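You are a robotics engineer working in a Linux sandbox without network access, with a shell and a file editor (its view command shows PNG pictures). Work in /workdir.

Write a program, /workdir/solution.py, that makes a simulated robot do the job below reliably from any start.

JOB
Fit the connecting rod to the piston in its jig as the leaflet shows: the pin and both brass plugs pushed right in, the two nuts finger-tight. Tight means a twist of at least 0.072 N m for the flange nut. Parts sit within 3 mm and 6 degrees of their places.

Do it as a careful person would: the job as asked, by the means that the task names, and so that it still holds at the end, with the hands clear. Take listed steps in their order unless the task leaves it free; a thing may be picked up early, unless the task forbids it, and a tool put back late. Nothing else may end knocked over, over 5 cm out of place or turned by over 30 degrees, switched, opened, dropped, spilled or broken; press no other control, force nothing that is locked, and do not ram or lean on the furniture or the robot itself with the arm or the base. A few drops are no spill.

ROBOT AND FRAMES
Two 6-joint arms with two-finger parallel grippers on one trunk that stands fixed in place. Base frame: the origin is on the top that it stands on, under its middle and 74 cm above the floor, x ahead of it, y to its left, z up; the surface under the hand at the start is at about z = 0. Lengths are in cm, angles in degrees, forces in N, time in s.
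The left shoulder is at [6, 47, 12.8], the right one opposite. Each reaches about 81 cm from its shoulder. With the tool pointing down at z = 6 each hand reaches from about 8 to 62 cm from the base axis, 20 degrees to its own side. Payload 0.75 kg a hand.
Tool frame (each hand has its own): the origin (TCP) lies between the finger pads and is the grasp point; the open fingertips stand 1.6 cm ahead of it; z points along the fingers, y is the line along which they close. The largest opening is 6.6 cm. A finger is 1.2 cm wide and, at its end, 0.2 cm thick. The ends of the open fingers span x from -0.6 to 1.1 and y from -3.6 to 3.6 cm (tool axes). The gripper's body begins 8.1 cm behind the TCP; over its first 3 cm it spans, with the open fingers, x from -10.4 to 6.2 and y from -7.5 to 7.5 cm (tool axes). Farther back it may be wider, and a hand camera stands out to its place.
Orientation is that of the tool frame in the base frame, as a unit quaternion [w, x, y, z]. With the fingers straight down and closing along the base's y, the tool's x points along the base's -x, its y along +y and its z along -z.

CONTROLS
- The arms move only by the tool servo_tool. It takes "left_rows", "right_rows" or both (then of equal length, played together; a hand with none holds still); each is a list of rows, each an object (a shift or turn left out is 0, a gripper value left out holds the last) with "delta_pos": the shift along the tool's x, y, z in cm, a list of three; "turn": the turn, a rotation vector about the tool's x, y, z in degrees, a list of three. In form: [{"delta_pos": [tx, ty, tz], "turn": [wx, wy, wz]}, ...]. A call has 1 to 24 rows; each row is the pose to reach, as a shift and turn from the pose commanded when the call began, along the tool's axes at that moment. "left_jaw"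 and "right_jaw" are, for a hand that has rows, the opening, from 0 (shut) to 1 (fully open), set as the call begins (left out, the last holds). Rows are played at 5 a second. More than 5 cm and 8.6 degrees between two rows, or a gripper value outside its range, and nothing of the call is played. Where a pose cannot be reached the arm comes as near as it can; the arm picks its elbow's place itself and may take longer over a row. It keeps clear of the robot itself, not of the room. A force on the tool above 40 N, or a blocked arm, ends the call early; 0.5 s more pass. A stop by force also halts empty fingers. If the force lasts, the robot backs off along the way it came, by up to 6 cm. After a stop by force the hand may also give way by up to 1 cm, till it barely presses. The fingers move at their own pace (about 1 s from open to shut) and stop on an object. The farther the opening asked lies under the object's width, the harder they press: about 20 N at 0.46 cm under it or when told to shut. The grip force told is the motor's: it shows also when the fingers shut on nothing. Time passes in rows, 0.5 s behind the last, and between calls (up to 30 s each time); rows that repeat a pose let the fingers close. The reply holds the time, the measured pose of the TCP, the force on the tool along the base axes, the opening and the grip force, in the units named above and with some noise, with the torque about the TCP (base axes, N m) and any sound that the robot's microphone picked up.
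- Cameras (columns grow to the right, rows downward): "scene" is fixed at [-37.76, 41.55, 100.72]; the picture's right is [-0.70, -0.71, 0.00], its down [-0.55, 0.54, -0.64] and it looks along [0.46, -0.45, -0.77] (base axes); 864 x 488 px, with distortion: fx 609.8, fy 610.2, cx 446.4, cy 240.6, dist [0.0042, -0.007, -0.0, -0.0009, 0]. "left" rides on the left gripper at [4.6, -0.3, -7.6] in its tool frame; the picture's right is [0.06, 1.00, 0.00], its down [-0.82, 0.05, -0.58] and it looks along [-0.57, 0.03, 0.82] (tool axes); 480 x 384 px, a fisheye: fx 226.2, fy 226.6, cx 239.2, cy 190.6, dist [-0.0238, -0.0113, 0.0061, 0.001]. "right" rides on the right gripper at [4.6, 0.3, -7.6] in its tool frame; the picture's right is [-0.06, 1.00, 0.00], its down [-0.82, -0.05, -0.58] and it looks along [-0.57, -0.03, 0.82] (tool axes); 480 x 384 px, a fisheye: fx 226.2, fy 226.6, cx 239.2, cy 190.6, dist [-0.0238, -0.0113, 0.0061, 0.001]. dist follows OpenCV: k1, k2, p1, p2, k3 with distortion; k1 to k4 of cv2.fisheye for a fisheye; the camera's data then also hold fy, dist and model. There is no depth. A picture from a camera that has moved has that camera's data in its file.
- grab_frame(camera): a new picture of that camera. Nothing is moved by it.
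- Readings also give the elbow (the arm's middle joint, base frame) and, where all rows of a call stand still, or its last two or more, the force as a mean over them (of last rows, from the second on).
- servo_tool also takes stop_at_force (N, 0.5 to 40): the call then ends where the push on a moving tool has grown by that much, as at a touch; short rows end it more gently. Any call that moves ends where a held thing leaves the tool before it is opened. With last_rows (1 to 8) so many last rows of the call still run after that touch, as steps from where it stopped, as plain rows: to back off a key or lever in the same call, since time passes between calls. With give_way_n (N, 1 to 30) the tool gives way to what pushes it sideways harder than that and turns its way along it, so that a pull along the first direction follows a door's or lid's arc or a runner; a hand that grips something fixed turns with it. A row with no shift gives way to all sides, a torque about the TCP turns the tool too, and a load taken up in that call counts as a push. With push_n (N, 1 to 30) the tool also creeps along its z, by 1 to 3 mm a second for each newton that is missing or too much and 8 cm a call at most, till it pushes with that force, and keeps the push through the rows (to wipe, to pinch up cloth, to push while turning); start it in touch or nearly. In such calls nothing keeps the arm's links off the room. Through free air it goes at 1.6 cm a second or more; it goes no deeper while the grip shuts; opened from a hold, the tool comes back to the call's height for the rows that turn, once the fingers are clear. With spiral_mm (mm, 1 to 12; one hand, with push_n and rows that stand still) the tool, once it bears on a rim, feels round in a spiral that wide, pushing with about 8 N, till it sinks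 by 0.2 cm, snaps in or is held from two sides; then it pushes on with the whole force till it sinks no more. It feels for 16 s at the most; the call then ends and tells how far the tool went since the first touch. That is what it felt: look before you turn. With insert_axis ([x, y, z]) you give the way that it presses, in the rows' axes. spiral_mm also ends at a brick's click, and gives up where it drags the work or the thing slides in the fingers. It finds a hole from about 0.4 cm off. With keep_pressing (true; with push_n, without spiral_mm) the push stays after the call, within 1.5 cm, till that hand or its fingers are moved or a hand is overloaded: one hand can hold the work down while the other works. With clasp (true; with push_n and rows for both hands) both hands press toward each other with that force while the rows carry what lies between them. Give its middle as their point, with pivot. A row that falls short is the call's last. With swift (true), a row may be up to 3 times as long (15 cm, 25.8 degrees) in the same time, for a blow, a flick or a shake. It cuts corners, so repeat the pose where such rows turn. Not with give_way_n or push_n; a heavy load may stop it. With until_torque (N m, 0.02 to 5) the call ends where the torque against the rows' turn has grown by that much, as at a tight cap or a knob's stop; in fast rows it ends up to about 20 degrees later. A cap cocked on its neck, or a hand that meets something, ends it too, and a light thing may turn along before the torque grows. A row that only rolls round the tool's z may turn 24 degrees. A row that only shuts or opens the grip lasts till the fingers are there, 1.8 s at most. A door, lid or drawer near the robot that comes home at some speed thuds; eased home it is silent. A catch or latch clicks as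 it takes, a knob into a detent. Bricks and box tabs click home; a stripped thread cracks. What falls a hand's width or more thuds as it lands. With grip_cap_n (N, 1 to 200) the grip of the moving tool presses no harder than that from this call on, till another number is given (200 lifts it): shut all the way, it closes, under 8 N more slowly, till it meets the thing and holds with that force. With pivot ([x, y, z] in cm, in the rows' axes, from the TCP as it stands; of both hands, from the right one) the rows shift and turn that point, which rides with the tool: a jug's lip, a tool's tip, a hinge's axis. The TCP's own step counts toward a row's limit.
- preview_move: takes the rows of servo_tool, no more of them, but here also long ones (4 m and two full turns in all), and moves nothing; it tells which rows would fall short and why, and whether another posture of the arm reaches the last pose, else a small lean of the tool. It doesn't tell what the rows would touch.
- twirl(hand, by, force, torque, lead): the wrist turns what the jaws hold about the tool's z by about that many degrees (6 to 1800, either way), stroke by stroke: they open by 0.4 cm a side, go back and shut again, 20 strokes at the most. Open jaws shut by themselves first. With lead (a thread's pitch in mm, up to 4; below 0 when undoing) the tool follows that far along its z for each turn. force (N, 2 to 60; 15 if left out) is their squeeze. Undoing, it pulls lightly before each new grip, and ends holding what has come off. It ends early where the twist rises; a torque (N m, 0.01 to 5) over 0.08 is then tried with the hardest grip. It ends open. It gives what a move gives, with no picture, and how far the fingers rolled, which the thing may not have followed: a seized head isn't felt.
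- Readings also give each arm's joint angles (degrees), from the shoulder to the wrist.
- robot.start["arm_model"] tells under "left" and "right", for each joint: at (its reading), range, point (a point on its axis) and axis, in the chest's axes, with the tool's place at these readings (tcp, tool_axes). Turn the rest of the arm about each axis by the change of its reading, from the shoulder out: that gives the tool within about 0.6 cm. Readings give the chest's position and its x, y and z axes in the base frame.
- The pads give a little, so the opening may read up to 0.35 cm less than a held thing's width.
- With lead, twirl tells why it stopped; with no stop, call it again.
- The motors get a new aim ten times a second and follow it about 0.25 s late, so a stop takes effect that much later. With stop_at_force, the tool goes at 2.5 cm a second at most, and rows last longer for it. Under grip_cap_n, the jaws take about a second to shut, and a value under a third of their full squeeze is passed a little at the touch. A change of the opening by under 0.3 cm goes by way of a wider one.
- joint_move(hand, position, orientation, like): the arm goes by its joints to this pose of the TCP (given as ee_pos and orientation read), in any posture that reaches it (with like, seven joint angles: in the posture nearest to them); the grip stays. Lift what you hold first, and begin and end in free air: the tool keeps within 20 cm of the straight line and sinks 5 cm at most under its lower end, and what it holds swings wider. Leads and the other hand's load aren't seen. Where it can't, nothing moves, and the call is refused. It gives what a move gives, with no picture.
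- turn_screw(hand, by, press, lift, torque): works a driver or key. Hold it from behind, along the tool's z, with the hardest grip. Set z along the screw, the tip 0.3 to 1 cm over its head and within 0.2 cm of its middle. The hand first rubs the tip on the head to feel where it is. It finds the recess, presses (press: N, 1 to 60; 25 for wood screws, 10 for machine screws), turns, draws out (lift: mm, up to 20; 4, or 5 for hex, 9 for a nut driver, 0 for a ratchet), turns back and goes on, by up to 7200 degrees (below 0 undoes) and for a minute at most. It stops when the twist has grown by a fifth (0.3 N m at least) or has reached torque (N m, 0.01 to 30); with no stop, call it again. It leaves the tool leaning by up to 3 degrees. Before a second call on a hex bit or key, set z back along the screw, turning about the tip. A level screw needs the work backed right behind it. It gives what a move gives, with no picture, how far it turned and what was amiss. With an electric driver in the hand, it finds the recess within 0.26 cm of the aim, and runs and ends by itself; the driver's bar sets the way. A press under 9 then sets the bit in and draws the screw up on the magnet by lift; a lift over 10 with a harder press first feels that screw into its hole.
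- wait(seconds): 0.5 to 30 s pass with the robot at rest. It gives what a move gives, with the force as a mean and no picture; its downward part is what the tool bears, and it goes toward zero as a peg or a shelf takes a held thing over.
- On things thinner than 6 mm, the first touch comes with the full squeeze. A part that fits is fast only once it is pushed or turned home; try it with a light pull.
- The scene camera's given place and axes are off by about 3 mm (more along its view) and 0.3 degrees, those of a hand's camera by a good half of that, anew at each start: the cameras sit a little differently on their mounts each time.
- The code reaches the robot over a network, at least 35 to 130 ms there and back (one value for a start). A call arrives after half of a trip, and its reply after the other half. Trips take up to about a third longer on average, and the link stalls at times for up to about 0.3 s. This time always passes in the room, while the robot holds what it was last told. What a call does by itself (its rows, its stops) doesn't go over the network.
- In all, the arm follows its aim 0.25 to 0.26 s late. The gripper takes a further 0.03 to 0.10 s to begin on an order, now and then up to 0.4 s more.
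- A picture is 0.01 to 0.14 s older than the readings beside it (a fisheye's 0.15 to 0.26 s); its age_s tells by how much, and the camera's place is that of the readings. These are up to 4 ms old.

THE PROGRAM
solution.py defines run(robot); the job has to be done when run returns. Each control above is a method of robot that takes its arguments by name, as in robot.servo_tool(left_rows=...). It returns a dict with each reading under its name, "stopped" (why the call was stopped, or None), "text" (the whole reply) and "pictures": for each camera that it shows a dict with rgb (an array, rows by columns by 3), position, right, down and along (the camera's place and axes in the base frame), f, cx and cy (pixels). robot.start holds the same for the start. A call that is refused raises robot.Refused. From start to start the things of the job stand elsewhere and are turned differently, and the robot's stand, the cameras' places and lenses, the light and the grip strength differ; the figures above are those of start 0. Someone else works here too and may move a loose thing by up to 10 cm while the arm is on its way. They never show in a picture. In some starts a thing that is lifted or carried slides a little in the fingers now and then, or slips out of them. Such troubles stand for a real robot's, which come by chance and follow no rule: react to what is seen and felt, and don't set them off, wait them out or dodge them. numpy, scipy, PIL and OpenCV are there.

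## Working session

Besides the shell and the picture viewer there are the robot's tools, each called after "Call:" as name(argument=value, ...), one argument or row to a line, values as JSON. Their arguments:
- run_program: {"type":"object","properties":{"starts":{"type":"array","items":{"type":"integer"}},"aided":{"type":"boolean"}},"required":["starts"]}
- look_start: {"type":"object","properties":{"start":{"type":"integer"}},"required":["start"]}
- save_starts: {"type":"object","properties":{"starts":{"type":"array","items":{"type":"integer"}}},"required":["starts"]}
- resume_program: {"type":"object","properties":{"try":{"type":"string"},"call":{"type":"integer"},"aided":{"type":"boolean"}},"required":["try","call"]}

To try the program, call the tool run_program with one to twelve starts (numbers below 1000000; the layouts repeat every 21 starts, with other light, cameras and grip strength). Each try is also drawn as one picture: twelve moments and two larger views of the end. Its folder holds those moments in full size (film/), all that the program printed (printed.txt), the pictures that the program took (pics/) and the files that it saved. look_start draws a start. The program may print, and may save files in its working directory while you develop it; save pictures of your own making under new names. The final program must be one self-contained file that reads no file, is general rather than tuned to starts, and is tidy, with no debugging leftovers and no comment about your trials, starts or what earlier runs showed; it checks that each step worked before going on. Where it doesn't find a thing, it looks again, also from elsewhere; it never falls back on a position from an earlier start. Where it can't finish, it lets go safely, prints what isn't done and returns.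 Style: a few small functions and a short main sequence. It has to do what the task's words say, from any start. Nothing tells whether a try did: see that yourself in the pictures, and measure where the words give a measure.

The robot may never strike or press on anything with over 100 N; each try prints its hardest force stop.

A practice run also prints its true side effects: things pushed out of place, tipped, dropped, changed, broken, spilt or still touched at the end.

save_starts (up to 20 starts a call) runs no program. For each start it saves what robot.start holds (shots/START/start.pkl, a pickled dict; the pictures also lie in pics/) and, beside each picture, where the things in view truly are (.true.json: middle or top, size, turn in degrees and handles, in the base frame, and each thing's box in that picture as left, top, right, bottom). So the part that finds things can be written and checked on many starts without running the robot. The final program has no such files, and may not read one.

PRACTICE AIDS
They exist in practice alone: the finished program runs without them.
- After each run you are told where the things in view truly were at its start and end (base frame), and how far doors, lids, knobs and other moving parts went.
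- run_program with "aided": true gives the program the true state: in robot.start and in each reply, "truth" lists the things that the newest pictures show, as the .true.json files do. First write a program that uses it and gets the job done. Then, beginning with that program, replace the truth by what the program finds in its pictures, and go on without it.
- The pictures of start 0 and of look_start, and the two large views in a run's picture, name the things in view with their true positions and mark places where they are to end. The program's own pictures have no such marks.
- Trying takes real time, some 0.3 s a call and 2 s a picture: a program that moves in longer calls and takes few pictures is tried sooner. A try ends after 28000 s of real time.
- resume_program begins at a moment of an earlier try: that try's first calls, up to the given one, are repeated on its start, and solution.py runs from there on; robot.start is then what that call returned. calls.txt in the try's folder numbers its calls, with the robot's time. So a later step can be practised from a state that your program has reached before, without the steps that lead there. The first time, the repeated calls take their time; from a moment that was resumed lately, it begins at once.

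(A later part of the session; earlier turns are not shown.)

Call:
run_program(
  starts=[0,1,2,4,5,7,8,11,12,14,15,16],
  aided=true,
)

```text
start 0: the program ran to its end; ended at 44 s after 41 calls; force stops 0; side effects: none; picture: runs/013_start0/film.png
truly, at the start (base frame, cm): connecting rod middle [30.3, 6.1, 9.0], turned -74.0 degrees; gudgeon pin middle [2.8, 20.1, 0.8], turned -11.0 degrees; pin plug middle [9.9, 5.4, 0.7], turned 93.0 degrees; pin plug middle [11.5, 32.6, 0.7], turned 94.0 degrees; rod shell middle [17.4, 7.5, 0.8], turned 124.0 degrees; setting mandrel middle [17.0, -35.0, 1.7], turned -5.0 degrees; rod cap middle [13.5, -19.4, 1.1], turned -42.0 degrees; flange nut middle [2.8, -18.1, 0.5], turned 156.0 degrees; flange nut middle [20.1, -43.4, 0.5], turned -81.0 degrees; leaflet middle [41.9, -36.0, 13.3], turned -82.0 degrees; mandrel holder middle [22.1, -32.6, 1.1], turned -72.0 degrees; nut holder middle [9.0, -34.0, 0.9], turned -90.0 degrees; blue bench bin middle [59.0, 42.0, 3.8], turned -87.0 degrees; pin holder middle [15.6, 21.7, 1.1], turned -73.0 degrees; piston middle [16.0, -5.0, 7.1], turned -90.0 degrees
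truly, at the end (base frame, cm): connecting rod middle [30.3, 6.1, 9.0], turned -74.0 degrees; gudgeon pin middle [2.8, 20.1, 0.8], turned -11.0 degrees; pin plug middle [9.9, 5.4, 0.7], turned 93.0 degrees; pin plug middle [11.5, 32.6, 0.7], turned 94.0 degrees; rod shell middle [17.4, 7.5, 0.8], turned 124.0 degrees; setting mandrel middle [17.0, -35.0, 1.7], turned -5.0 degrees; rod cap middle [13.5, -19.4, 1.1], turned -42.0 degrees; flange nut middle [2.8, -18.1, 0.5], turned 156.0 degrees; flange nut middle [20.1, -43.4, 0.5], turned -81.0 degrees; leaflet middle [41.9, -36.0, 13.3], turned -82.0 degrees; mandrel holder middle [22.1, -32.6, 1.1], turned -72.0 degrees; nut holder middle [9.0, -34.0, 0.9], turned -90.0 degrees; pin holder middle [15.6, 21.7, 1.1], turned -73.0 degrees; piston middle [16.0, -5.0, 7.1], turned -90.0 degrees; rod holder middle [30.3, 6.1, 6.1], turned -74.0 degrees
left 90 45 0 [16.  12.1 27.5]
left 125 55 0 [22.5  4.3 26.9]
left 60 60 0 [11.4  3.  26.9]
left 90 68 0 [16.   0.9 26.2]
right 90 45 0 [ 16.  -22.1  27.5]
right 125 55 0 [ 22.5 -14.3  26.9]
right 60 60 0 [ 11.4 -13.   26.9]
right 90 68 0 [ 16.  -10.9  26.2]

start 1: the program ran to its end; ended at 46 s after 41 calls; force stops 0; side effects: none; picture: runs/013_start1/film.png
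truly, at the start (base frame, cm): connecting rod middle [8.6, -23.7, 9.0], turned 69.0 degrees; gudgeon pin middle [26.5, -33.4, 1.5], turned 164.0 degrees; pin plug middle [20.9, -20.2, 0.7], turned -173.0 degrees; pin plug middle [22.4, -40.8, 1.4], turned -41.0 degrees; rod shell middle [1.4, 18.3, 0.8], turned -136.0 degrees; setting mandrel middle [6.0, 26.2, 1.7], turned -113.0 degrees; rod cap middle [32.7, 9.7, 1.1], turned -51.0 degrees; flange nut middle [28.5, 21.5, 0.5], turned -33.0 degrees; flange nut middle [29.9, 25.3, 0.5], turned -97.0 degrees; piston middle [14.0, -10.0, 7.1], turned 90.0 degrees; nut holder middle [21.0, 19.0, 0.9], turned 90.0 degrees; mandrel holder middle [9.0, 14.0, 1.1], turned 90.0 degrees; rod holder middle [8.6, -23.7, 6.1], turned 69.0 degrees; pin holder middle [24.9, -36.3, 1.1], turned 53.0 degrees
truly, at the end (base frame, cm): connecting rod middle [8.6, -23.7, 9.0], turned 69.0 degrees; gudgeon pin middle [26.5, -33.4, 1.5], turned 164.0 degrees; pin plug middle [20.9, -20.2, 0.7], turned -173.0 degrees; pin plug middle [22.4, -40.8, 1.4], turned -41.0 degrees; rod shell middle [1.4, 18.3, 0.8], turned -136.0 degrees; setting mandrel middle [6.0, 26.2, 1.7], turned -113.0 degrees; rod cap middle [32.7, 9.7, 1.1], turned -51.0 degrees; flange nut middle [28.5, 21.5, 0.5], turned -33.0 degrees; flange nut middle [29.9, 25.3, 0.5], turned -97.0 degrees; pin holder middle [24.9, -36.3, 1.1], turned 53.0 degrees; rod holder middle [8.6, -23.7, 6.1], turned 69.0 degrees; nut holder middle [21.0, 19.0, 0.9], turned 90.0 degrees; piston middle [14.0, -10.0, 7.1], turned 90.0 degrees; mandrel holder middle [9.0, 14.0, 1.1], turned 90.0 degrees
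left 90 45 0 [14.   7.1 27.5]
left 125 55 0 [20.5 -0.7 26.9]
left 60 60 0 [ 9.4 -2.  26.9]
left 90 68 4 [14.  -2.4 26.8]
right 90 45 0 [ 14.  -27.1  27.5]
right 125 55 0 [ 20.5 -19.3  26.9]
right 60 60 0 [  9.4 -18.   26.9]
right 90 68 0 [ 14.  -15.9  26.2]

start 2: the program ran to its end; ended at 44 s after 41 calls; force stops 0; side effects: none; picture: runs/013_start2/film.png
truly, at the start (base frame, cm): connecting rod middle [-0.7, -26.0, 9.0], turned 115.0 degrees; gudgeon pin middle [29.4, -35.7, 0.8], turned -173.0 degrees; pin plug middle [28.5, -26.4, 0.7], turned -56.0 degrees; pin plug middle [31.7, -40.5, 0.7], turned 78.0 degrees; rod shell middle [9.7, -5.3, 1.8], turned -46.0 degrees; setting mandrel middle [19.9, -5.9, 2.7], turned 120.0 degrees; rod cap middle [21.3, 8.0, 1.1], turned -16.0 degrees; flange nut middle [30.8, 19.1, 0.5], turned -147.0 degrees; flange nut middle [15.0, 25.8, 0.5], turned 99.0 degrees; pin holder middle [22.0, -36.0, 1.1], turned 90.0 degrees; piston middle [14.0, -10.0, 7.1], turned 90.0 degrees; rod holder middle [-0.7, -26.0, 6.1], turned 115.0 degrees; nut holder middle [21.0, 19.0, 0.9], turned 90.0 degrees
truly, at the end (base frame, cm): connecting rod middle [-0.7, -26.0, 9.0], turned 115.0 degrees; gudgeon pin middle [29.4, -35.7, 0.8], turned -173.0 degrees; pin plug middle [28.5, -26.4, 0.7], turned -56.0 degrees; pin plug middle [31.7, -40.5, 0.7], turned 78.0 degrees; rod shell middle [9.7, -5.3, 1.8], turned -46.0 degrees; setting mandrel middle [19.9, -5.9, 2.7], turned 120.0 degrees; rod cap middle [21.3, 8.0, 1.1], turned -16.0 degrees; flange nut middle [30.8, 19.1, 0.5], turned -147.0 degrees; flange nut middle [15.0, 25.8, 0.5], turned 99.0 degrees; pin holder middle [22.0, -36.0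, 1.1], turned 90.0 degrees; nut holder middle [21.0, 19.0, 0.9], turned 90.0 degrees; piston middle [14.0, -10.0, 7.1], turned 90.0 degrees; rod holder middle [-0.7, -26.0, 6.1], turned 115.0 degrees; mandrel holder middle [9.0, 14.0, 1.1], turned 90.0 degrees
left 90 45 0 [14.   7.1 27.5]
left 125 55 0 [20.5 -0.7 26.9]
left 60 60 0 [ 9.4 -2.  26.9]
left 90 68 4 [14.  -2.4 26.8]
right 90 45 0 [ 14.  -27.1  27.5]
right 125 55 0 [ 20.5 -19.3  26.9]
right 60 60 0 [  9.4 -18.   26.9]
right 90 68 0 [ 14.  -15.9  26.2]

start 4: the program crashed; ended at 1 s after 1 calls; force stops 0; side effects: none; picture: runs/013_start4/film.png
truly, at the start (base frame, cm): connecting rod middle [28.3, 17.1, 9.0], turned -120.0 degrees; gudgeon pin middle [-6.2, 28.2, 0.8], turned 124.0 degrees; pin plug middle [9.1, 21.2, 0.7], turned -142.0 degrees; pin plug middle [-3.1, 34.7, 0.7], turned -112.0 degrees; rod shell middle [18.4, -12.6, 1.1], turned -93.0 degrees; setting mandrel middle [7.0, -32.6, 1.7], turned 28.0 degrees; rod cap middle [7.2, -15.3, 1.1], turned -65.0 degrees; flange nut middle [-7.7, -21.0, 0.5], turned 96.0 degrees; flange nut middle [9.8, -27.5, 0.5], turned -90.0 degrees; leaflet middle [34.4, -27.7, 13.3], turned -83.0 degrees; piston middle [11.0, 5.0, 7.1], turned -90.0 degrees; rod holder middle [28.3, 17.1, 6.1], turned -120.0 degrees; mandrel holder middle [16.0, -19.1, 1.1], turned -85.0 degrees; nut holder middle [4.0, -24.0, 0.9], turned -90.0 degrees; pin holder middle [3.0, 31.0, 1.1], turned -90.0 degrees
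truly, at the end (base frame, cm): connecting rod middle [28.3, 17.1, 9.0], turned -120.0 degrees; gudgeon pin middle [-6.2, 28.2, 0.8], turned 124.0 degrees; pin plug middle [9.1, 21.2, 0.7], turned -142.0 degrees; pin plug middle [-3.1, 34.7, 0.7], turned -112.0 degrees; rod shell middle [18.4, -12.6, 1.1], turned -93.0 degrees; setting mandrel middle [7.0, -32.6, 1.7], turned 28.0 degrees; rod cap middle [7.2, -15.3, 1.1], turned -65.0 degrees; flange nut middle [-7.7, -21.0, 0.5], turned 96.0 degrees; flange nut middle [9.8, -27.5, 0.5], turned -90.0 degrees; leaflet middle [34.4, -27.7, 13.3], turned -83.0 degrees; piston middle [11.0, 5.0, 7.1], turned -90.0 degrees; rod holder middle [28.3, 17.1, 6.1], turned -120.0 degrees; mandrel holder middle [16.0, -19.1, 1.1], turned -85.0 degrees; nut holder middle [4.0, -24.0, 0.9], turned -90.0 degrees
Traceback (most recent call last):
  File "solution.py", line 14, in run
    a.swing(pose([28,42*s,30],DOWN),hold=0)
    ~~~~~~~^^^^^^^^^^^^^^^^^^^^^^^^^^^^^^^^
  File "/workdir/kin.py", line 56, in swing
    fine=[fk(s.n,q0+(q1-q0)*t) for t in np.linspace(0,1,11)]
                     ~~^~~
TypeError: unsupported operand type(s) for -: 'float' and 'NoneType'

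start 5: the program ran to its end; ended at 45 s after 41 calls; force stops 0; side effects: none; picture: runs/013_start5/film.png
truly, at the start (base frame, cm): connecting rod middle [33.5, 15.4, 9.0], turned -98.0 degrees; gudgeon pin middle [3.1, 25.1, 0.8], turned -36.0 degrees; pin plug middle [12.2, 10.9, 0.7], turned 37.0 degrees; pin plug middle [18.3, 35.6, 1.0], turned -11.0 degrees; rod shell middle [15.8, -19.7, 0.8], turned -90.0 degrees; setting mandrel middle [9.8, -12.7, 1.7], turned 122.0 degrees; rod cap middle [32.1, 4.1, 1.1], turned -34.0 degrees; flange nut middle [-0.5, -25.6, 0.5], turned -112.0 degrees; flange nut middle [3.5, -26.5, 0.5], turned 61.0 degrees; rod holder middle [33.5, 15.4, 6.1], turned -98.0 degrees; leaflet middle [51.5, -17.0, 13.3], turned -94.0 degrees; mandrel holder middle [21.0, -24.0, 1.1], turned -90.0 degrees; piston middle [16.0, 0.0, 7.1], turned -90.0 degrees; nut holder middle [9.0, -29.0, 0.9], turned -90.0 degrees; pin holder middle [15.2, 30.4, 1.1], turned -74.0 degrees
truly, at the end (base frame, cm): connecting rod middle [33.5, 15.4, 9.0], turned -98.0 degrees; gudgeon pin middle [3.1, 25.1, 0.8], turned -36.0 degrees; pin plug middle [12.2, 10.9, 0.7], turned 37.0 degrees; pin plug middle [18.3, 35.6, 1.0], turned -11.0 degrees; rod shell middle [15.8, -19.7, 0.8], turned -90.0 degrees; setting mandrel middle [9.8, -12.7, 1.7], turned 122.0 degrees; rod cap middle [32.1, 4.1, 1.1], turned -34.0 degrees; flange nut middle [-0.5, -25.6, 0.5], turned -112.0 degrees; flange nut middle [3.5, -26.5, 0.5], turned 61.0 degrees; pin holder middle [15.2, 30.4, 1.1], turned -74.0 degrees; mandrel holder middle [21.0, -24.0, 1.1], turned -90.0 degrees; nut holder middle [9.0, -29.0, 0.9], turned -90.0 degrees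; rod holder middle [33.5, 15.4, 6.1], turned -98.0 degrees; leaflet middle [51.5, -17.0, 13.3], turned -94.0 degrees; piston middle [16.0, 0.0, 7.1], turned -90.0 degrees
left 90 45 0 [16.  17.1 27.5]
left 125 55 0 [22.5  9.3 26.9]
left 60 60 0 [11.4  8.  26.9]
left 90 68 0 [16.   5.9 26.2]
right 90 45 0 [ 16.  -17.1  27.5]
right 125 55 0 [22.5 -9.3 26.9]
right 60 60 0 [11.4 -8.  26.9]
right 90 68 0 [16.  -5.9 26.2]

start 7: the program ran to its end; ended at 45 s after 41 calls; force stops 0; side effects: none; picture: runs/013_start7/film.png
truly, at the start (base frame, cm): connecting rod middle [25.0, 22.8, 9.0], turned -109.0 degrees; gudgeon pin middle [7.5, 20.6, 1.2], turned 146.0 degrees; pin plug middle [11.9, 9.5, 0.7], turned 33.0 degrees; pin plug middle [4.1, 29.9, 0.7], turned -168.0 degrees; rod shell middle [26.5, 10.5, 0.8], turned 25.0 degrees; setting mandrel middle [22.1, -11.7, 1.7], turned -16.0 degrees; rod cap middle [3.1, -15.6, 1.1], turned 140.0 degrees; flange nut middle [14.3, -26.4, 0.5], turned -1.0 degrees; flange nut middle [3.2, -30.9, 1.7], turned 64.0 degrees; leaflet middle [50.1, -23.1, 13.3], turned -72.0 degrees; rod holder middle [25.0, 22.8, 6.1], turned -109.0 degrees; piston middle [16.0, 0.0, 7.1], turned -90.0 degrees; mandrel holder middle [21.0, -24.0, 1.1], turned -90.0 degrees; pin holder middle [11.2, 20.3, 1.1], turned -102.0 degrees; nut holder middle [3.5, -27.3, 0.9], turned -126.0 degrees
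truly, at the end (base frame, cm): connecting rod middle [25.0, 22.8, 9.0], turned -109.0 degrees; gudgeon pin middle [7.5, 20.6, 1.2], turned 146.0 degrees; pin plug middle [11.9, 9.5, 0.7], turned 33.0 degrees; pin plug middle [4.1, 29.9, 0.7], turned -168.0 degrees; rod shell middle [26.5, 10.5, 0.8], turned 25.0 degrees; setting mandrel middle [22.1, -11.7, 1.7], turned -16.0 degrees; rod cap middle [3.1, -15.6, 1.1], turned 140.0 degrees; flange nut middle [14.3, -26.4, 0.5], turned -1.0 degrees; flange nut middle [3.2, -30.9, 1.7], turned 64.0 degrees; rod holder middle [25.0, 22.8, 6.1], turned -109.0 degrees; mandrel holder middle [21.0, -24.0, 1.1], turned -90.0 degrees; pin holder middle [11.2, 20.3, 1.1], turned -102.0 degrees; nut holder middle [3.5, -27.3, 0.9], turned -126.0 degrees; leaflet middle [50.1, -23.1, 13.3], turned -72.0 degrees; piston middle [16.0, 0.0, 7.1], turned -90.0 degrees
left 90 45 0 [16.  17.1 27.5]
left 125 55 0 [22.5  9.3 26.9]
left 60 60 0 [11.4  8.  26.9]
left 90 68 0 [16.   5.9 26.2]
right 90 45 0 [ 16.  -17.1  27.5]
right 125 55 0 [22.5 -9.3 26.9]
right 60 60 0 [11.4 -8.  26.9]
right 90 68 0 [16.  -5.9 26.2]

start 8: the program ran to its end; ended at 43 s after 41 calls; force stops 0; side effects: none; picture: runs/013_start8/film.png
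truly, at the start (base frame, cm): connecting rod middle [4.7, -16.0, 9.0], turned 104.0 degrees; gudgeon pin middle [37.2, -24.8, 1.2], turned -161.0 degrees; pin plug middle [24.8, -18.9, 0.7], turned 73.0 degrees; pin plug middle [27.1, -43.4, 0.7], turned -175.0 degrees; rod shell middle [8.8, 25.0, 0.8], turned 63.0 degrees; setting mandrel middle [7.9, 11.2, 1.7], turned 66.0 degrees; rod cap middle [33.1, 37.3, 1.1], turned 148.0 degrees; flange nut middle [34.0, 21.6, 0.5], turned 25.0 degrees; flange nut middle [32.7, 26.4, 0.5], turned 1.0 degrees; nut holder middle [26.0, 24.0, 0.9], turned 90.0 degrees; pin holder middle [33.5, -28.7, 1.1], turned 90.0 degrees; mandrel holder middle [6.4, 20.7, 1.1], turned 120.0 degrees
truly, at the end (base frame, cm): connecting rod middle [4.7, -16.0, 9.0], turned 104.0 degrees; gudgeon pin middle [37.2, -24.8, 1.2], turned -161.0 degrees; pin plug middle [24.8, -18.9, 0.7], turned 73.0 degrees; pin plug middle [27.1, -43.4, 0.7], turned -175.0 degrees; rod shell middle [8.8, 25.0, 0.8], turned 63.0 degrees; setting mandrel middle [7.9, 11.2, 1.7], turned 66.0 degrees; rod cap middle [33.1, 37.3, 1.1], turned 148.0 degrees; flange nut middle [34.0, 21.6, 0.5], turned 25.0 degrees; flange nut middle [32.7, 26.4, 0.5], turned 1.0 degrees; nut holder middle [26.0, 24.0, 0.9], turned 90.0 degrees; pin holder middle [33.5, -28.7, 1.1], turned 90.0 degrees; mandrel holder middle [6.4, 20.7, 1.1], turned 120.0 degrees; rod holder middle [4.7, -16.0, 6.1], turned 104.0 degrees; piston middle [19.0, -5.0, 7.1], turned 90.0 degrees
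left 90 45 0 [19.  12.1 27.5]
left 125 55 0 [25.5  4.3 26.9]
left 60 60 0 [14.4  3.  26.9]
left 90 68 0 [19.   0.9 26.2]
right 90 45 0 [ 19.  -22.1  27.5]
right 125 55 0 [ 25.5 -14.3  26.9]
right 60 60 0 [ 14.4 -13.   26.9]
right 90 68 0 [ 19.  -10.9  26.2]

start 11: the program ran to its end; ended at 46 s after 41 calls; force stops 0; side effects: none; picture: runs/013_start11/film.png
truly, at the start (base frame, cm): connecting rod middle [4.4, -18.3, 9.0], turned 79.0 degrees; gudgeon pin middle [34.0, -24.8, 1.2], turned 0.0 degrees; pin plug middle [23.0, -24.4, 0.7], turned -140.0 degrees; pin plug middle [20.9, -38.1, 0.7], turned -24.0 degrees; rod shell middle [13.7, 8.4, 0.8], turned 104.0 degrees; setting mandrel middle [7.0, 10.7, 1.7], turned 118.0 degrees; rod cap middle [32.6, 12.3, 1.1], turned -24.0 degrees; flange nut middle [25.5, 4.8, 0.5], turned -15.0 degrees; flange nut middle [36.1, 26.2, 0.5], turned 150.0 degrees; piston middle [19.0, -5.0, 7.1], turned 90.0 degrees; nut holder middle [26.0, 24.0, 0.9], turned 90.0 degrees; pin holder middle [30.6, -28.2, 1.1], turned 92.0 degrees; mandrel holder middle [14.0, 19.0, 1.1], turned 90.0 degrees; rod holder middle [4.4, -18.3, 6.1], turned 79.0 degrees
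truly, at the end (base frame, cm): connecting rod middle [4.4, -18.3, 9.0], turned 79.0 degrees; gudgeon pin middle [34.0, -24.8, 1.2], turned 0.0 degrees; pin plug middle [23.0, -24.4, 0.7], turned -140.0 degrees; pin plug middle [20.9, -38.1, 0.7], turned -24.0 degrees; rod shell middle [13.7, 8.4, 0.8], turned 104.0 degrees; setting mandrel middle [7.0, 10.7, 1.7], turned 118.0 degrees; rod cap middle [32.6, 12.3, 1.1], turned -24.0 degrees; flange nut middle [25.5, 4.8, 0.5], turned -15.0 degrees; flange nut middle [36.1, 26.2, 0.5], turned 150.0 degrees; nut holder middle [26.0, 24.0, 0.9], turned 90.0 degrees; pin holder middle [30.6, -28.2, 1.1], turned 92.0 degrees; mandrel holder middle [14.0, 19.0, 1.1], turned 90.0 degrees; rod holder middle [4.4, -18.3, 6.1], turned 79.0 degrees; piston middle [19.0, -5.0, 7.1], turned 90.0 degrees
left 90 45 0 [19.  12.1 27.5]
left 125 55 0 [25.5  4.3 26.9]
left 60 60 0 [14.4  3.  26.9]
left 90 68 0 [19.   0.9 26.2]
right 90 45 0 [ 19.  -22.1  27.5]
right 125 55 0 [ 25.5 -14.3  26.9]
right 60 60 0 [ 14.4 -13.   26.9]
right 90 68 0 [ 19.  -10.9  26.2]

start 12: the program crashed; ended at 1 s after 1 calls; force stops 0; side effects: none; picture: runs/013_start12/film.png
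truly, at the start (base frame, cm): connecting rod middle [33.8, 17.9, 9.0], turned -59.0 degrees; gudgeon pin middle [13.4, 15.0, 1.2], turned -144.0 degrees; pin plug middle [22.1, 10.5, 1.0], turned -106.0 degrees; pin plug middle [12.8, 32.5, 0.7], turned 114.0 degrees; rod shell middle [25.3, -21.4, 1.1], turned -41.0 degrees; setting mandrel middle [14.1, -9.6, 1.7], turned 163.0 degrees; rod cap middle [8.7, -17.0, 1.1], turned 45.0 degrees; flange nut middle [22.8, -12.0, 0.5], turned -174.0 degrees; flange nut middle [9.6, -29.6, 1.7], turned -12.0 degrees; piston middle [16.0, 0.0, 7.1], turned -90.0 degrees; rod holder middle [33.8, 17.9, 6.1], turned -59.0 degrees; leaflet middle [49.6, -22.4, 13.3], turned -107.0 degrees; mandrel holder middle [21.7, -23.9, 1.1], turned -91.0 degrees; pin holder middle [15.4, 19.3, 1.1], turned -60.0 degrees; nut holder middle [7.8, -28.3, 0.9], turned -110.0 degrees
truly, at the end (base frame, cm): connecting rod middle [33.8, 17.9, 9.0], turned -59.0 degrees; gudgeon pin middle [13.4, 15.0, 1.2], turned -144.0 degrees; pin plug middle [22.1, 10.5, 1.0], turned -106.0 degrees; pin plug middle [12.8, 32.5, 0.7], turned 114.0 degrees; rod shell middle [25.3, -21.4, 1.1], turned -41.0 degrees; setting mandrel middle [14.1, -9.6, 1.7], turned 163.0 degrees; rod cap middle [8.7, -17.0, 1.1], turned 45.0 degrees; flange nut middle [22.8, -12.0, 0.5], turned -174.0 degrees; flange nut middle [9.6, -29.6, 1.7], turned -12.0 degrees; piston middle [16.0, 0.0, 7.1], turned -90.0 degrees; leaflet middle [49.6, -22.4, 13.3], turned -107.0 degrees; rod holder middle [33.8, 17.9, 6.1], turned -59.0 degrees; mandrel holder middle [21.7, -23.9, 1.1], turned -91.0 degrees; pin holder middle [15.4, 19.3, 1.1], turned -60.0 degrees; nut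 holder middle [7.8, -28.3, 0.9], turned -110.0 degrees
  !! ['left hand out of reach, approached as far as the arm can: row 1 (row 1: joint 5 at its end (1 is at the shoulder); short by 1.4 cm and 0.0 degrees)']
Traceback (most recent call last):
  File "solution.py", line 14, in run
    a.swing(pose([28,42*s,30],DOWN),hold=0)
    ~~~~~~~^^^^^^^^^^^^^^^^^^^^^^^^^^^^^^^^
  File "/workdir/kin.py", line 56, in swing
    fine=[fk(s.n,q0+(q1-q0)*t) for t in np.linspace(0,1,11)]
                     ~~^~~
TypeError: unsupported operand type(s) for -: 'float' and 'NoneType'

start 14: the program ran to its end; ended at 46 s after 41 calls; force stops 0; side effects: none; picture: runs/013_start14/film.png
truly, at the start (base frame, cm): connecting rod middle [32.5, 9.9, 9.0], turned -92.0 degrees; gudgeon pin middle [23.6, 18.5, 0.8], turned -82.0 degrees; pin plug middle [9.8, 11.0, 0.7], turned 137.0 degrees; pin plug middle [0.0, 32.7, 0.7], turned -145.0 degrees; rod shell middle [15.8, -31.6, 0.8], turned -170.0 degrees; setting mandrel middle [31.0, 1.2, 1.7], turned -177.0 degrees; rod cap middle [11.7, -13.0, 1.1], turned 146.0 degrees; flange nut middle [-3.0, -13.0, 0.5], turned -120.0 degrees; flange nut middle [14.9, -27.3, 0.5], turned 144.0 degrees; leaflet middle [40.8, -30.3, 13.3], turned -82.0 degrees; mandrel holder middle [21.0, -24.0, 1.1], turned -90.0 degrees; nut holder middle [10.3, -23.3, 0.9], turned -111.0 degrees; piston middle [16.0, 0.0, 7.1], turned -90.0 degrees; blue bench bin middle [59.0, 47.0, 3.8], turned -87.0 degrees; pin holder middle [20.1, 18.5, 1.1], turned -76.0 degrees
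truly, at the end (base frame, cm): connecting rod middle [32.5, 9.9, 9.0], turned -92.0 degrees; gudgeon pin middle [23.6, 18.5, 0.8], turned -82.0 degrees; pin plug middle [9.8, 11.0, 0.7], turned 137.0 degrees; pin plug middle [0.0, 32.7, 0.7], turned -145.0 degrees; rod shell middle [15.8, -31.6, 0.8], turned -170.0 degrees; setting mandrel middle [31.0, 1.2, 1.7], turned -177.0 degrees; rod cap middle [11.7, -13.0, 1.1], turned 146.0 degrees; flange nut middle [-3.0, -13.0, 0.5], turned -120.0 degrees; flange nut middle [14.9, -27.3, 0.5], turned 144.0 degrees; leaflet middle [40.8, -30.3, 13.3], turned -82.0 degrees; mandrel holder middle [21.0, -24.0, 1.1], turned -90.0 degrees; pin holder middle [20.1, 18.5, 1.1], turned -76.0 degrees; nut holder middle [10.3, -23.3, 0.9], turned -111.0 degrees; rod holder middle [32.5, 9.9, 6.1], turned -92.0 degrees; piston middle [16.0, 0.0, 7.1], turned -90.0 degrees
left 90 45 0 [16.  17.1 27.5]
left 125 55 0 [22.5  9.3 26.9]
left 60 60 0 [11.4  8.  26.9]
left 90 68 0 [16.   5.9 26.2]
right 90 45 0 [ 16.  -17.1  27.5]
right 125 55 0 [22.5 -9.3 26.9]
right 60 60 0 [11.4 -8.  26.9]
right 90 68 0 [16.  -5.9 26.2]

start 15: the program ran to its end; ended at 45 s after 41 calls; force stops 0; side effects: none; picture: runs/013_start15/film.png
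truly, at the start (base frame, cm): connecting rod middle [0.8, -10.9, 9.0], turned 96.0 degrees; gudgeon pin middle [27.6, -23.2, 0.8], turned -168.0 degrees; pin plug middle [18.2, -16.2, 0.7], turned 5.0 degrees; pin plug middle [17.0, -33.0, 0.7], turned -176.0 degrees; rod shell middle [22.3, 39.0, 0.8], turned 96.0 degrees; setting mandrel middle [29.5, 18.7, 1.7], turned 122.0 degrees; rod cap middle [0.7, 12.0, 1.1], turned 46.0 degrees; flange nut middle [20.3, 15.3, 0.5], turned 86.0 degrees; flange nut middle [14.8, 32.3, 0.5], turned -4.0 degrees; nut holder middle [21.0, 29.0, 0.9], turned 90.0 degrees; mandrel holder middle [9.0, 24.0, 1.1], turned 90.0 degrees; pin holder middle [31.9, -21.2, 1.1], turned 106.0 degrees; piston middle [14.0, 0.0, 7.1], turned 90.0 degrees
truly, at the end (base frame, cm): connecting rod middle [0.8, -10.9, 9.0], turned 96.0 degrees; gudgeon pin middle [27.6, -23.2, 0.8], turned -168.0 degrees; pin plug middle [18.2, -16.2, 0.7], turned 5.0 degrees; pin plug middle [17.0, -33.0, 0.7], turned -176.0 degrees; rod shell middle [22.3, 39.0, 0.8], turned 96.0 degrees; setting mandrel middle [29.5, 18.7, 1.7], turned 122.0 degrees; rod cap middle [0.7, 12.0, 1.1], turned 46.0 degrees; flange nut middle [20.3, 15.3, 0.5], turned 86.0 degrees; flange nut middle [14.8, 32.3, 0.5], turned -4.0 degrees; nut holder middle [21.0, 29.0, 0.9], turned 90.0 degrees; mandrel holder middle [9.0, 24.0, 1.1], turned 90.0 degrees; pin holder middle [31.9, -21.2, 1.1], turned 106.0 degrees; piston middle [14.0, 0.0, 7.1], turned 90.0 degrees; rod holder middle [0.8, -10.9, 6.1], turned 96.0 degrees
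left 90 45 0 [14.  17.1 27.5]
left 125 55 0 [20.5  9.3 26.9]
left 60 60 0 [ 9.4  8.  26.9]
left 90 68 0 [14.   5.9 26.2]
right 90 45 0 [ 14.  -17.1  27.5]
right 125 55 0 [20.5 -9.3 26.9]
right 60 60 0 [ 9.4 -8.  26.9]
right 90 68 0 [14.  -5.9 26.2]

start 16: the program ran to its end; ended at 42 s after 41 calls; force stops 0; side effects: none; picture: runs/013_start16/film.png
truly, at the start (base frame, cm): connecting rod middle [1.8, -22.3, 9.0], turned 125.0 degrees; gudgeon pin middle [25.5, -33.6, 0.8], turned 62.0 degrees; pin plug middle [32.4, -34.3, 0.7], turned -139.0 degrees; pin plug middle [26.9, -52.7, 0.7], turned 99.0 degrees; rod shell middle [11.0, -5.1, 1.8], turned 125.0 degrees; setting mandrel middle [24.8, 29.4, 1.7], turned -100.0 degrees; rod cap middle [0.8, -9.7, 1.1], turned -34.0 degrees; flange nut middle [26.8, 7.1, 0.5], turned 94.0 degrees; flange nut middle [28.4, 18.9, 0.5], turned 175.0 degrees; pin holder middle [16.6, -27.8, 1.1], turned 108.0 degrees; piston middle [14.0, -10.0, 7.1], turned 90.0 degrees; nut holder middle [21.0, 19.0, 0.9], turned 90.0 degrees; rod holder middle [1.8, -22.3, 6.1], turned 125.0 degrees
truly, at the end (base frame, cm): connecting rod middle [1.8, -22.3, 9.0], turned 125.0 degrees; gudgeon pin middle [25.5, -33.6, 0.8], turned 62.0 degrees; pin plug middle [32.4, -34.3, 0.7], turned -139.0 degrees; pin plug middle [26.9, -52.7, 0.7], turned 99.0 degrees; rod shell middle [11.0, -5.1, 1.8], turned 125.0 degrees; setting mandrel middle [24.8, 29.4, 1.7], turned -100.0 degrees; rod cap middle [0.8, -9.7, 1.1], turned -34.0 degrees; flange nut middle [26.8, 7.1, 0.5], turned 94.0 degrees; flange nut middle [28.4, 18.9, 0.5], turned 175.0 degrees; pin holder middle [16.6, -27.8, 1.1], turned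 108.0 degrees; nut holder middle [21.0, 19.0, 0.9], turned 90.0 degrees; piston middle [14.0, -10.0, 7.1], turned 90.0 degrees; rod holder middle [1.8, -22.3, 6.1], turned 125.0 degrees; mandrel holder middle [9.0, 14.0, 1.1], turned 90.0 degrees
left 90 45 0 [14.   7.1 27.5]
left 125 55 0 [20.5 -0.7 26.9]
left 60 60 0 [ 9.4 -2.  26.9]
left 90 68 4 [14.  -2.4 26.8]
right 90 45 0 [ 14.  -27.1  27.5]
right 125 55 0 [ 20.5 -19.3  26.9]
right 60 60 0 [  9.4 -18.   26.9]
right 90 68 0 [ 14.  -15.9  26.2]
```

```bash
cd /workdir && ls && cat kin.py && cat cam.py
```

```text
__pycache__
an1.py
an2.py
cam.py
fit_finger.py
fit_jig.py
fit_parts.py
geo.py
kin.py
lib0.py
pics
runs
shapefit.py
sheet.py
shots
solution.py
start0
tmp
truth.pkl
import numpy as np, cv2, time
from scipy.spatial.transform import Rotation
def spin(v): return Rotation.from_rotvec(np.radians(v)).as_matrix()
def rotvec(R): return np.degrees(Rotation.from_matrix(R).as_rotvec())
def _rot(i,a):
    c,s=np.cos(np.radians(a)),np.sin(np.radians(a)); R=np.eye(3); j,k=(i+1)%3,(i+2)%3
    R[j,j]=R[k,k]=c; R[k,j]=s; R[j,k]=-s; return R
def Rx(a): return _rot(0,a)
def Ry(a): return _rot(1,a)
def Rz(a): return _rot(2,a)
def pose(p=(0,0,0),R=np.eye(3)):
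    T=np.eye(4); T[:3,:3]=R; T[:3,3]=p; return T
inv=np.linalg.inv
DOWN=np.diag([-1.,1,-1])
TOOL=np.array([[0,0,1.],[0,1,0],[-1,0,0]])
LO=np.array([-175,-104,2,-175,-105,-175.]); HI=np.array([175,70,178,175,126,175.])
def reading(r,n):
    q=r[n+'_orientation']; return pose(r[n+'_ee_pos'],Rotation.from_quat([*q[1:],q[0]]).as_matrix())
def joints(r,n):
    s=1 if n=='right' else -1
    return np.array(r[n+'_joint angles'])[[0,1,3,4,5,6]]*[s,1,1,s,1,s]
def shoulder(n): return np.array([6,47. if n=='left' else -47.,12.79])
def fk(n,q):
    R=Rz(q[0])@Ry(q[1]); p=shoulder(n)+R@[6,0,30]
    R=R@Ry(q[2]-90); p=p+R@[30,0,0]
    R=R@Rx(q[3])@Ry(q[4])@Rx(q[5])
    return pose(p+R@[19.97,0,0],R@TOOL)
def ik(n,T,near=None):
    w=T[:3,3]-19.97*T[:3,2]-shoulder(n); a=np.hypot(6,30); d=np.linalg.norm(w)
    if d>a+30-.05: return None
    q1=np.degrees(np.arctan2(w[1],w[0])); el=np.degrees(np.arctan2(w[2],np.hypot(w[0],w[1])))
    up=el+np.degrees(np.arccos((a*a+d*d-900)/(2*a*d))); fore=el-np.degrees(np.arccos((900+d*d-a*a)/(60*d)))
    q2=90-up-np.degrees(np.arctan2(6,30)); q3=90-fore-q2
    M=(Rz(q1)@Ry(-fore)).T@T[:3,:3]@TOOL.T
    q5=np.degrees(np.arccos(np.clip(M[0,0],-1,1))); q4=np.degrees(np.arctan2(M[1,0],-M[2,0])); q6=np.degrees(np.arctan2(M[0,1],M[0,2]))
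    return np.array([q1,q2,q3,q4,q5,q6])
def ok(q,m=2): return q is not None and (q>LO+m).all() and (q<HI-m).all()
class Arm:
    def __init__(s,robot,name):
        s.r=robot; s.n=name; s.last=robot.start; s.cmd=reading(robot.start,name)
    def meas(s): return reading(s.last,s.n)
    def rows(s,Ts,jaw=None,**kw):
        for k in range(0,len(Ts),24):
            ds=[inv(s.cmd)@T for T in Ts[k:k+24]]
            a={s.n+'_rows':[{'delta_pos':d[:3,3].tolist(),'turn':rotvec(d[:3,:3]).tolist()} for d in ds]}
            if jaw is not None: a[s.n+'_jaw']=jaw
            s.last=s.r.servo_tool(**a,**kw); s.cmd=Ts[k:k+24][-1]
            t=s.last['text']
            if s.last['stopped'] or 'out of reach' in t:
                print('  !!',[l for l in t.split('\n') if not l.startswith(('left_','right_','chest','time_s')) and 'joints allow' not in l])
                s.cmd=s.meas(); break
        return s.last
    def swing(s,T,hold=2,**kw):
        q0=ik(s.n,s.cmd); q1=ik(s.n,T)
        if not ok(q1): print('unreachable',q1); return None
        fine=[fk(s.n,q0+(q1-q0)*t) for t in np.linspace(0,1,11)]
        m=max(max(np.linalg.norm(a[:3,3]-b[:3,3])/4,np.linalg.norm(rotvec(a[:3,:3].T@b[:3,:3]))/8) for a,b in zip(fine,fine[1:]))
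        n=max(1,int(np.ceil(m*10)))
        return s.rows([fk(s.n,q0+(q1-q0)*min(i,n)/n) for i in range(1,n+1+hold)],**kw)
    def line(s,T,step=3.,hold=2,**kw):
        d=T[:3,3]-s.cmd[:3,3]; w=rotvec(s.cmd[:3,:3].T@T[:3,:3])
        n=max(1,int(np.ceil(max(np.linalg.norm(d)/step,np.linalg.norm(w)/8))))
        return s.rows([pose(s.cmd[:3,3]+d*min(i,n)/n,s.cmd[:3,:3]@spin(w*min(i,n)/n)) for i in range(1,n+1+hold)],**kw)
from kin import *
def cam_pose(p): 
    u,_,vt=np.linalg.svd(np.array([p['right'],p['down'],p['along']]).T); return pose(p['position'],u@vt)
def project(p,X):
    k=p['dist']; r=np.hypot(X[...,0],X[...,1])+1e-9
    if p['model']=='fisheye':
        t=np.arctan2(r,X[...,2]); t2=t*t; s=t*(1+t2*(k[0]+t2*(k[1]+t2*(k[2]+t2*k[3]))))/r
    else:
        t2=(r/X[...,2])**2; s=(1+t2*(k[0]+t2*k[1]))/X[...,2]
    return np.stack([p['cx']+p['f']*s*X[...,0],p['cy']+p['fy']*s*X[...,1]],-1)
def rays(p,uv):
    uv=np.asarray(uv,float); x=(uv[...,0]-p['cx'])/p['f']; y=(uv[...,1]-p['cy'])/p['fy']; d=np.hypot(x,y)+1e-9; k=p['dist']; t=d
    for _ in range(6):
        t2=t*t; t=d/(1+t2*(k[0]+t2*(k[1]+t2*(k[2]+t2*k[3])))) if p['model']=='fisheye' else d/(1+t2*(k[0]+t2*k[1]))
    if p['model']!='fisheye': t=np.arctan(t)
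    return np.stack([np.sin(t)*x/d,np.sin(t)*y/d,np.cos(t)],-1)
def apply(T,X): return np.asarray(X,float)@T[:3,:3].T+T[:3,3]
```

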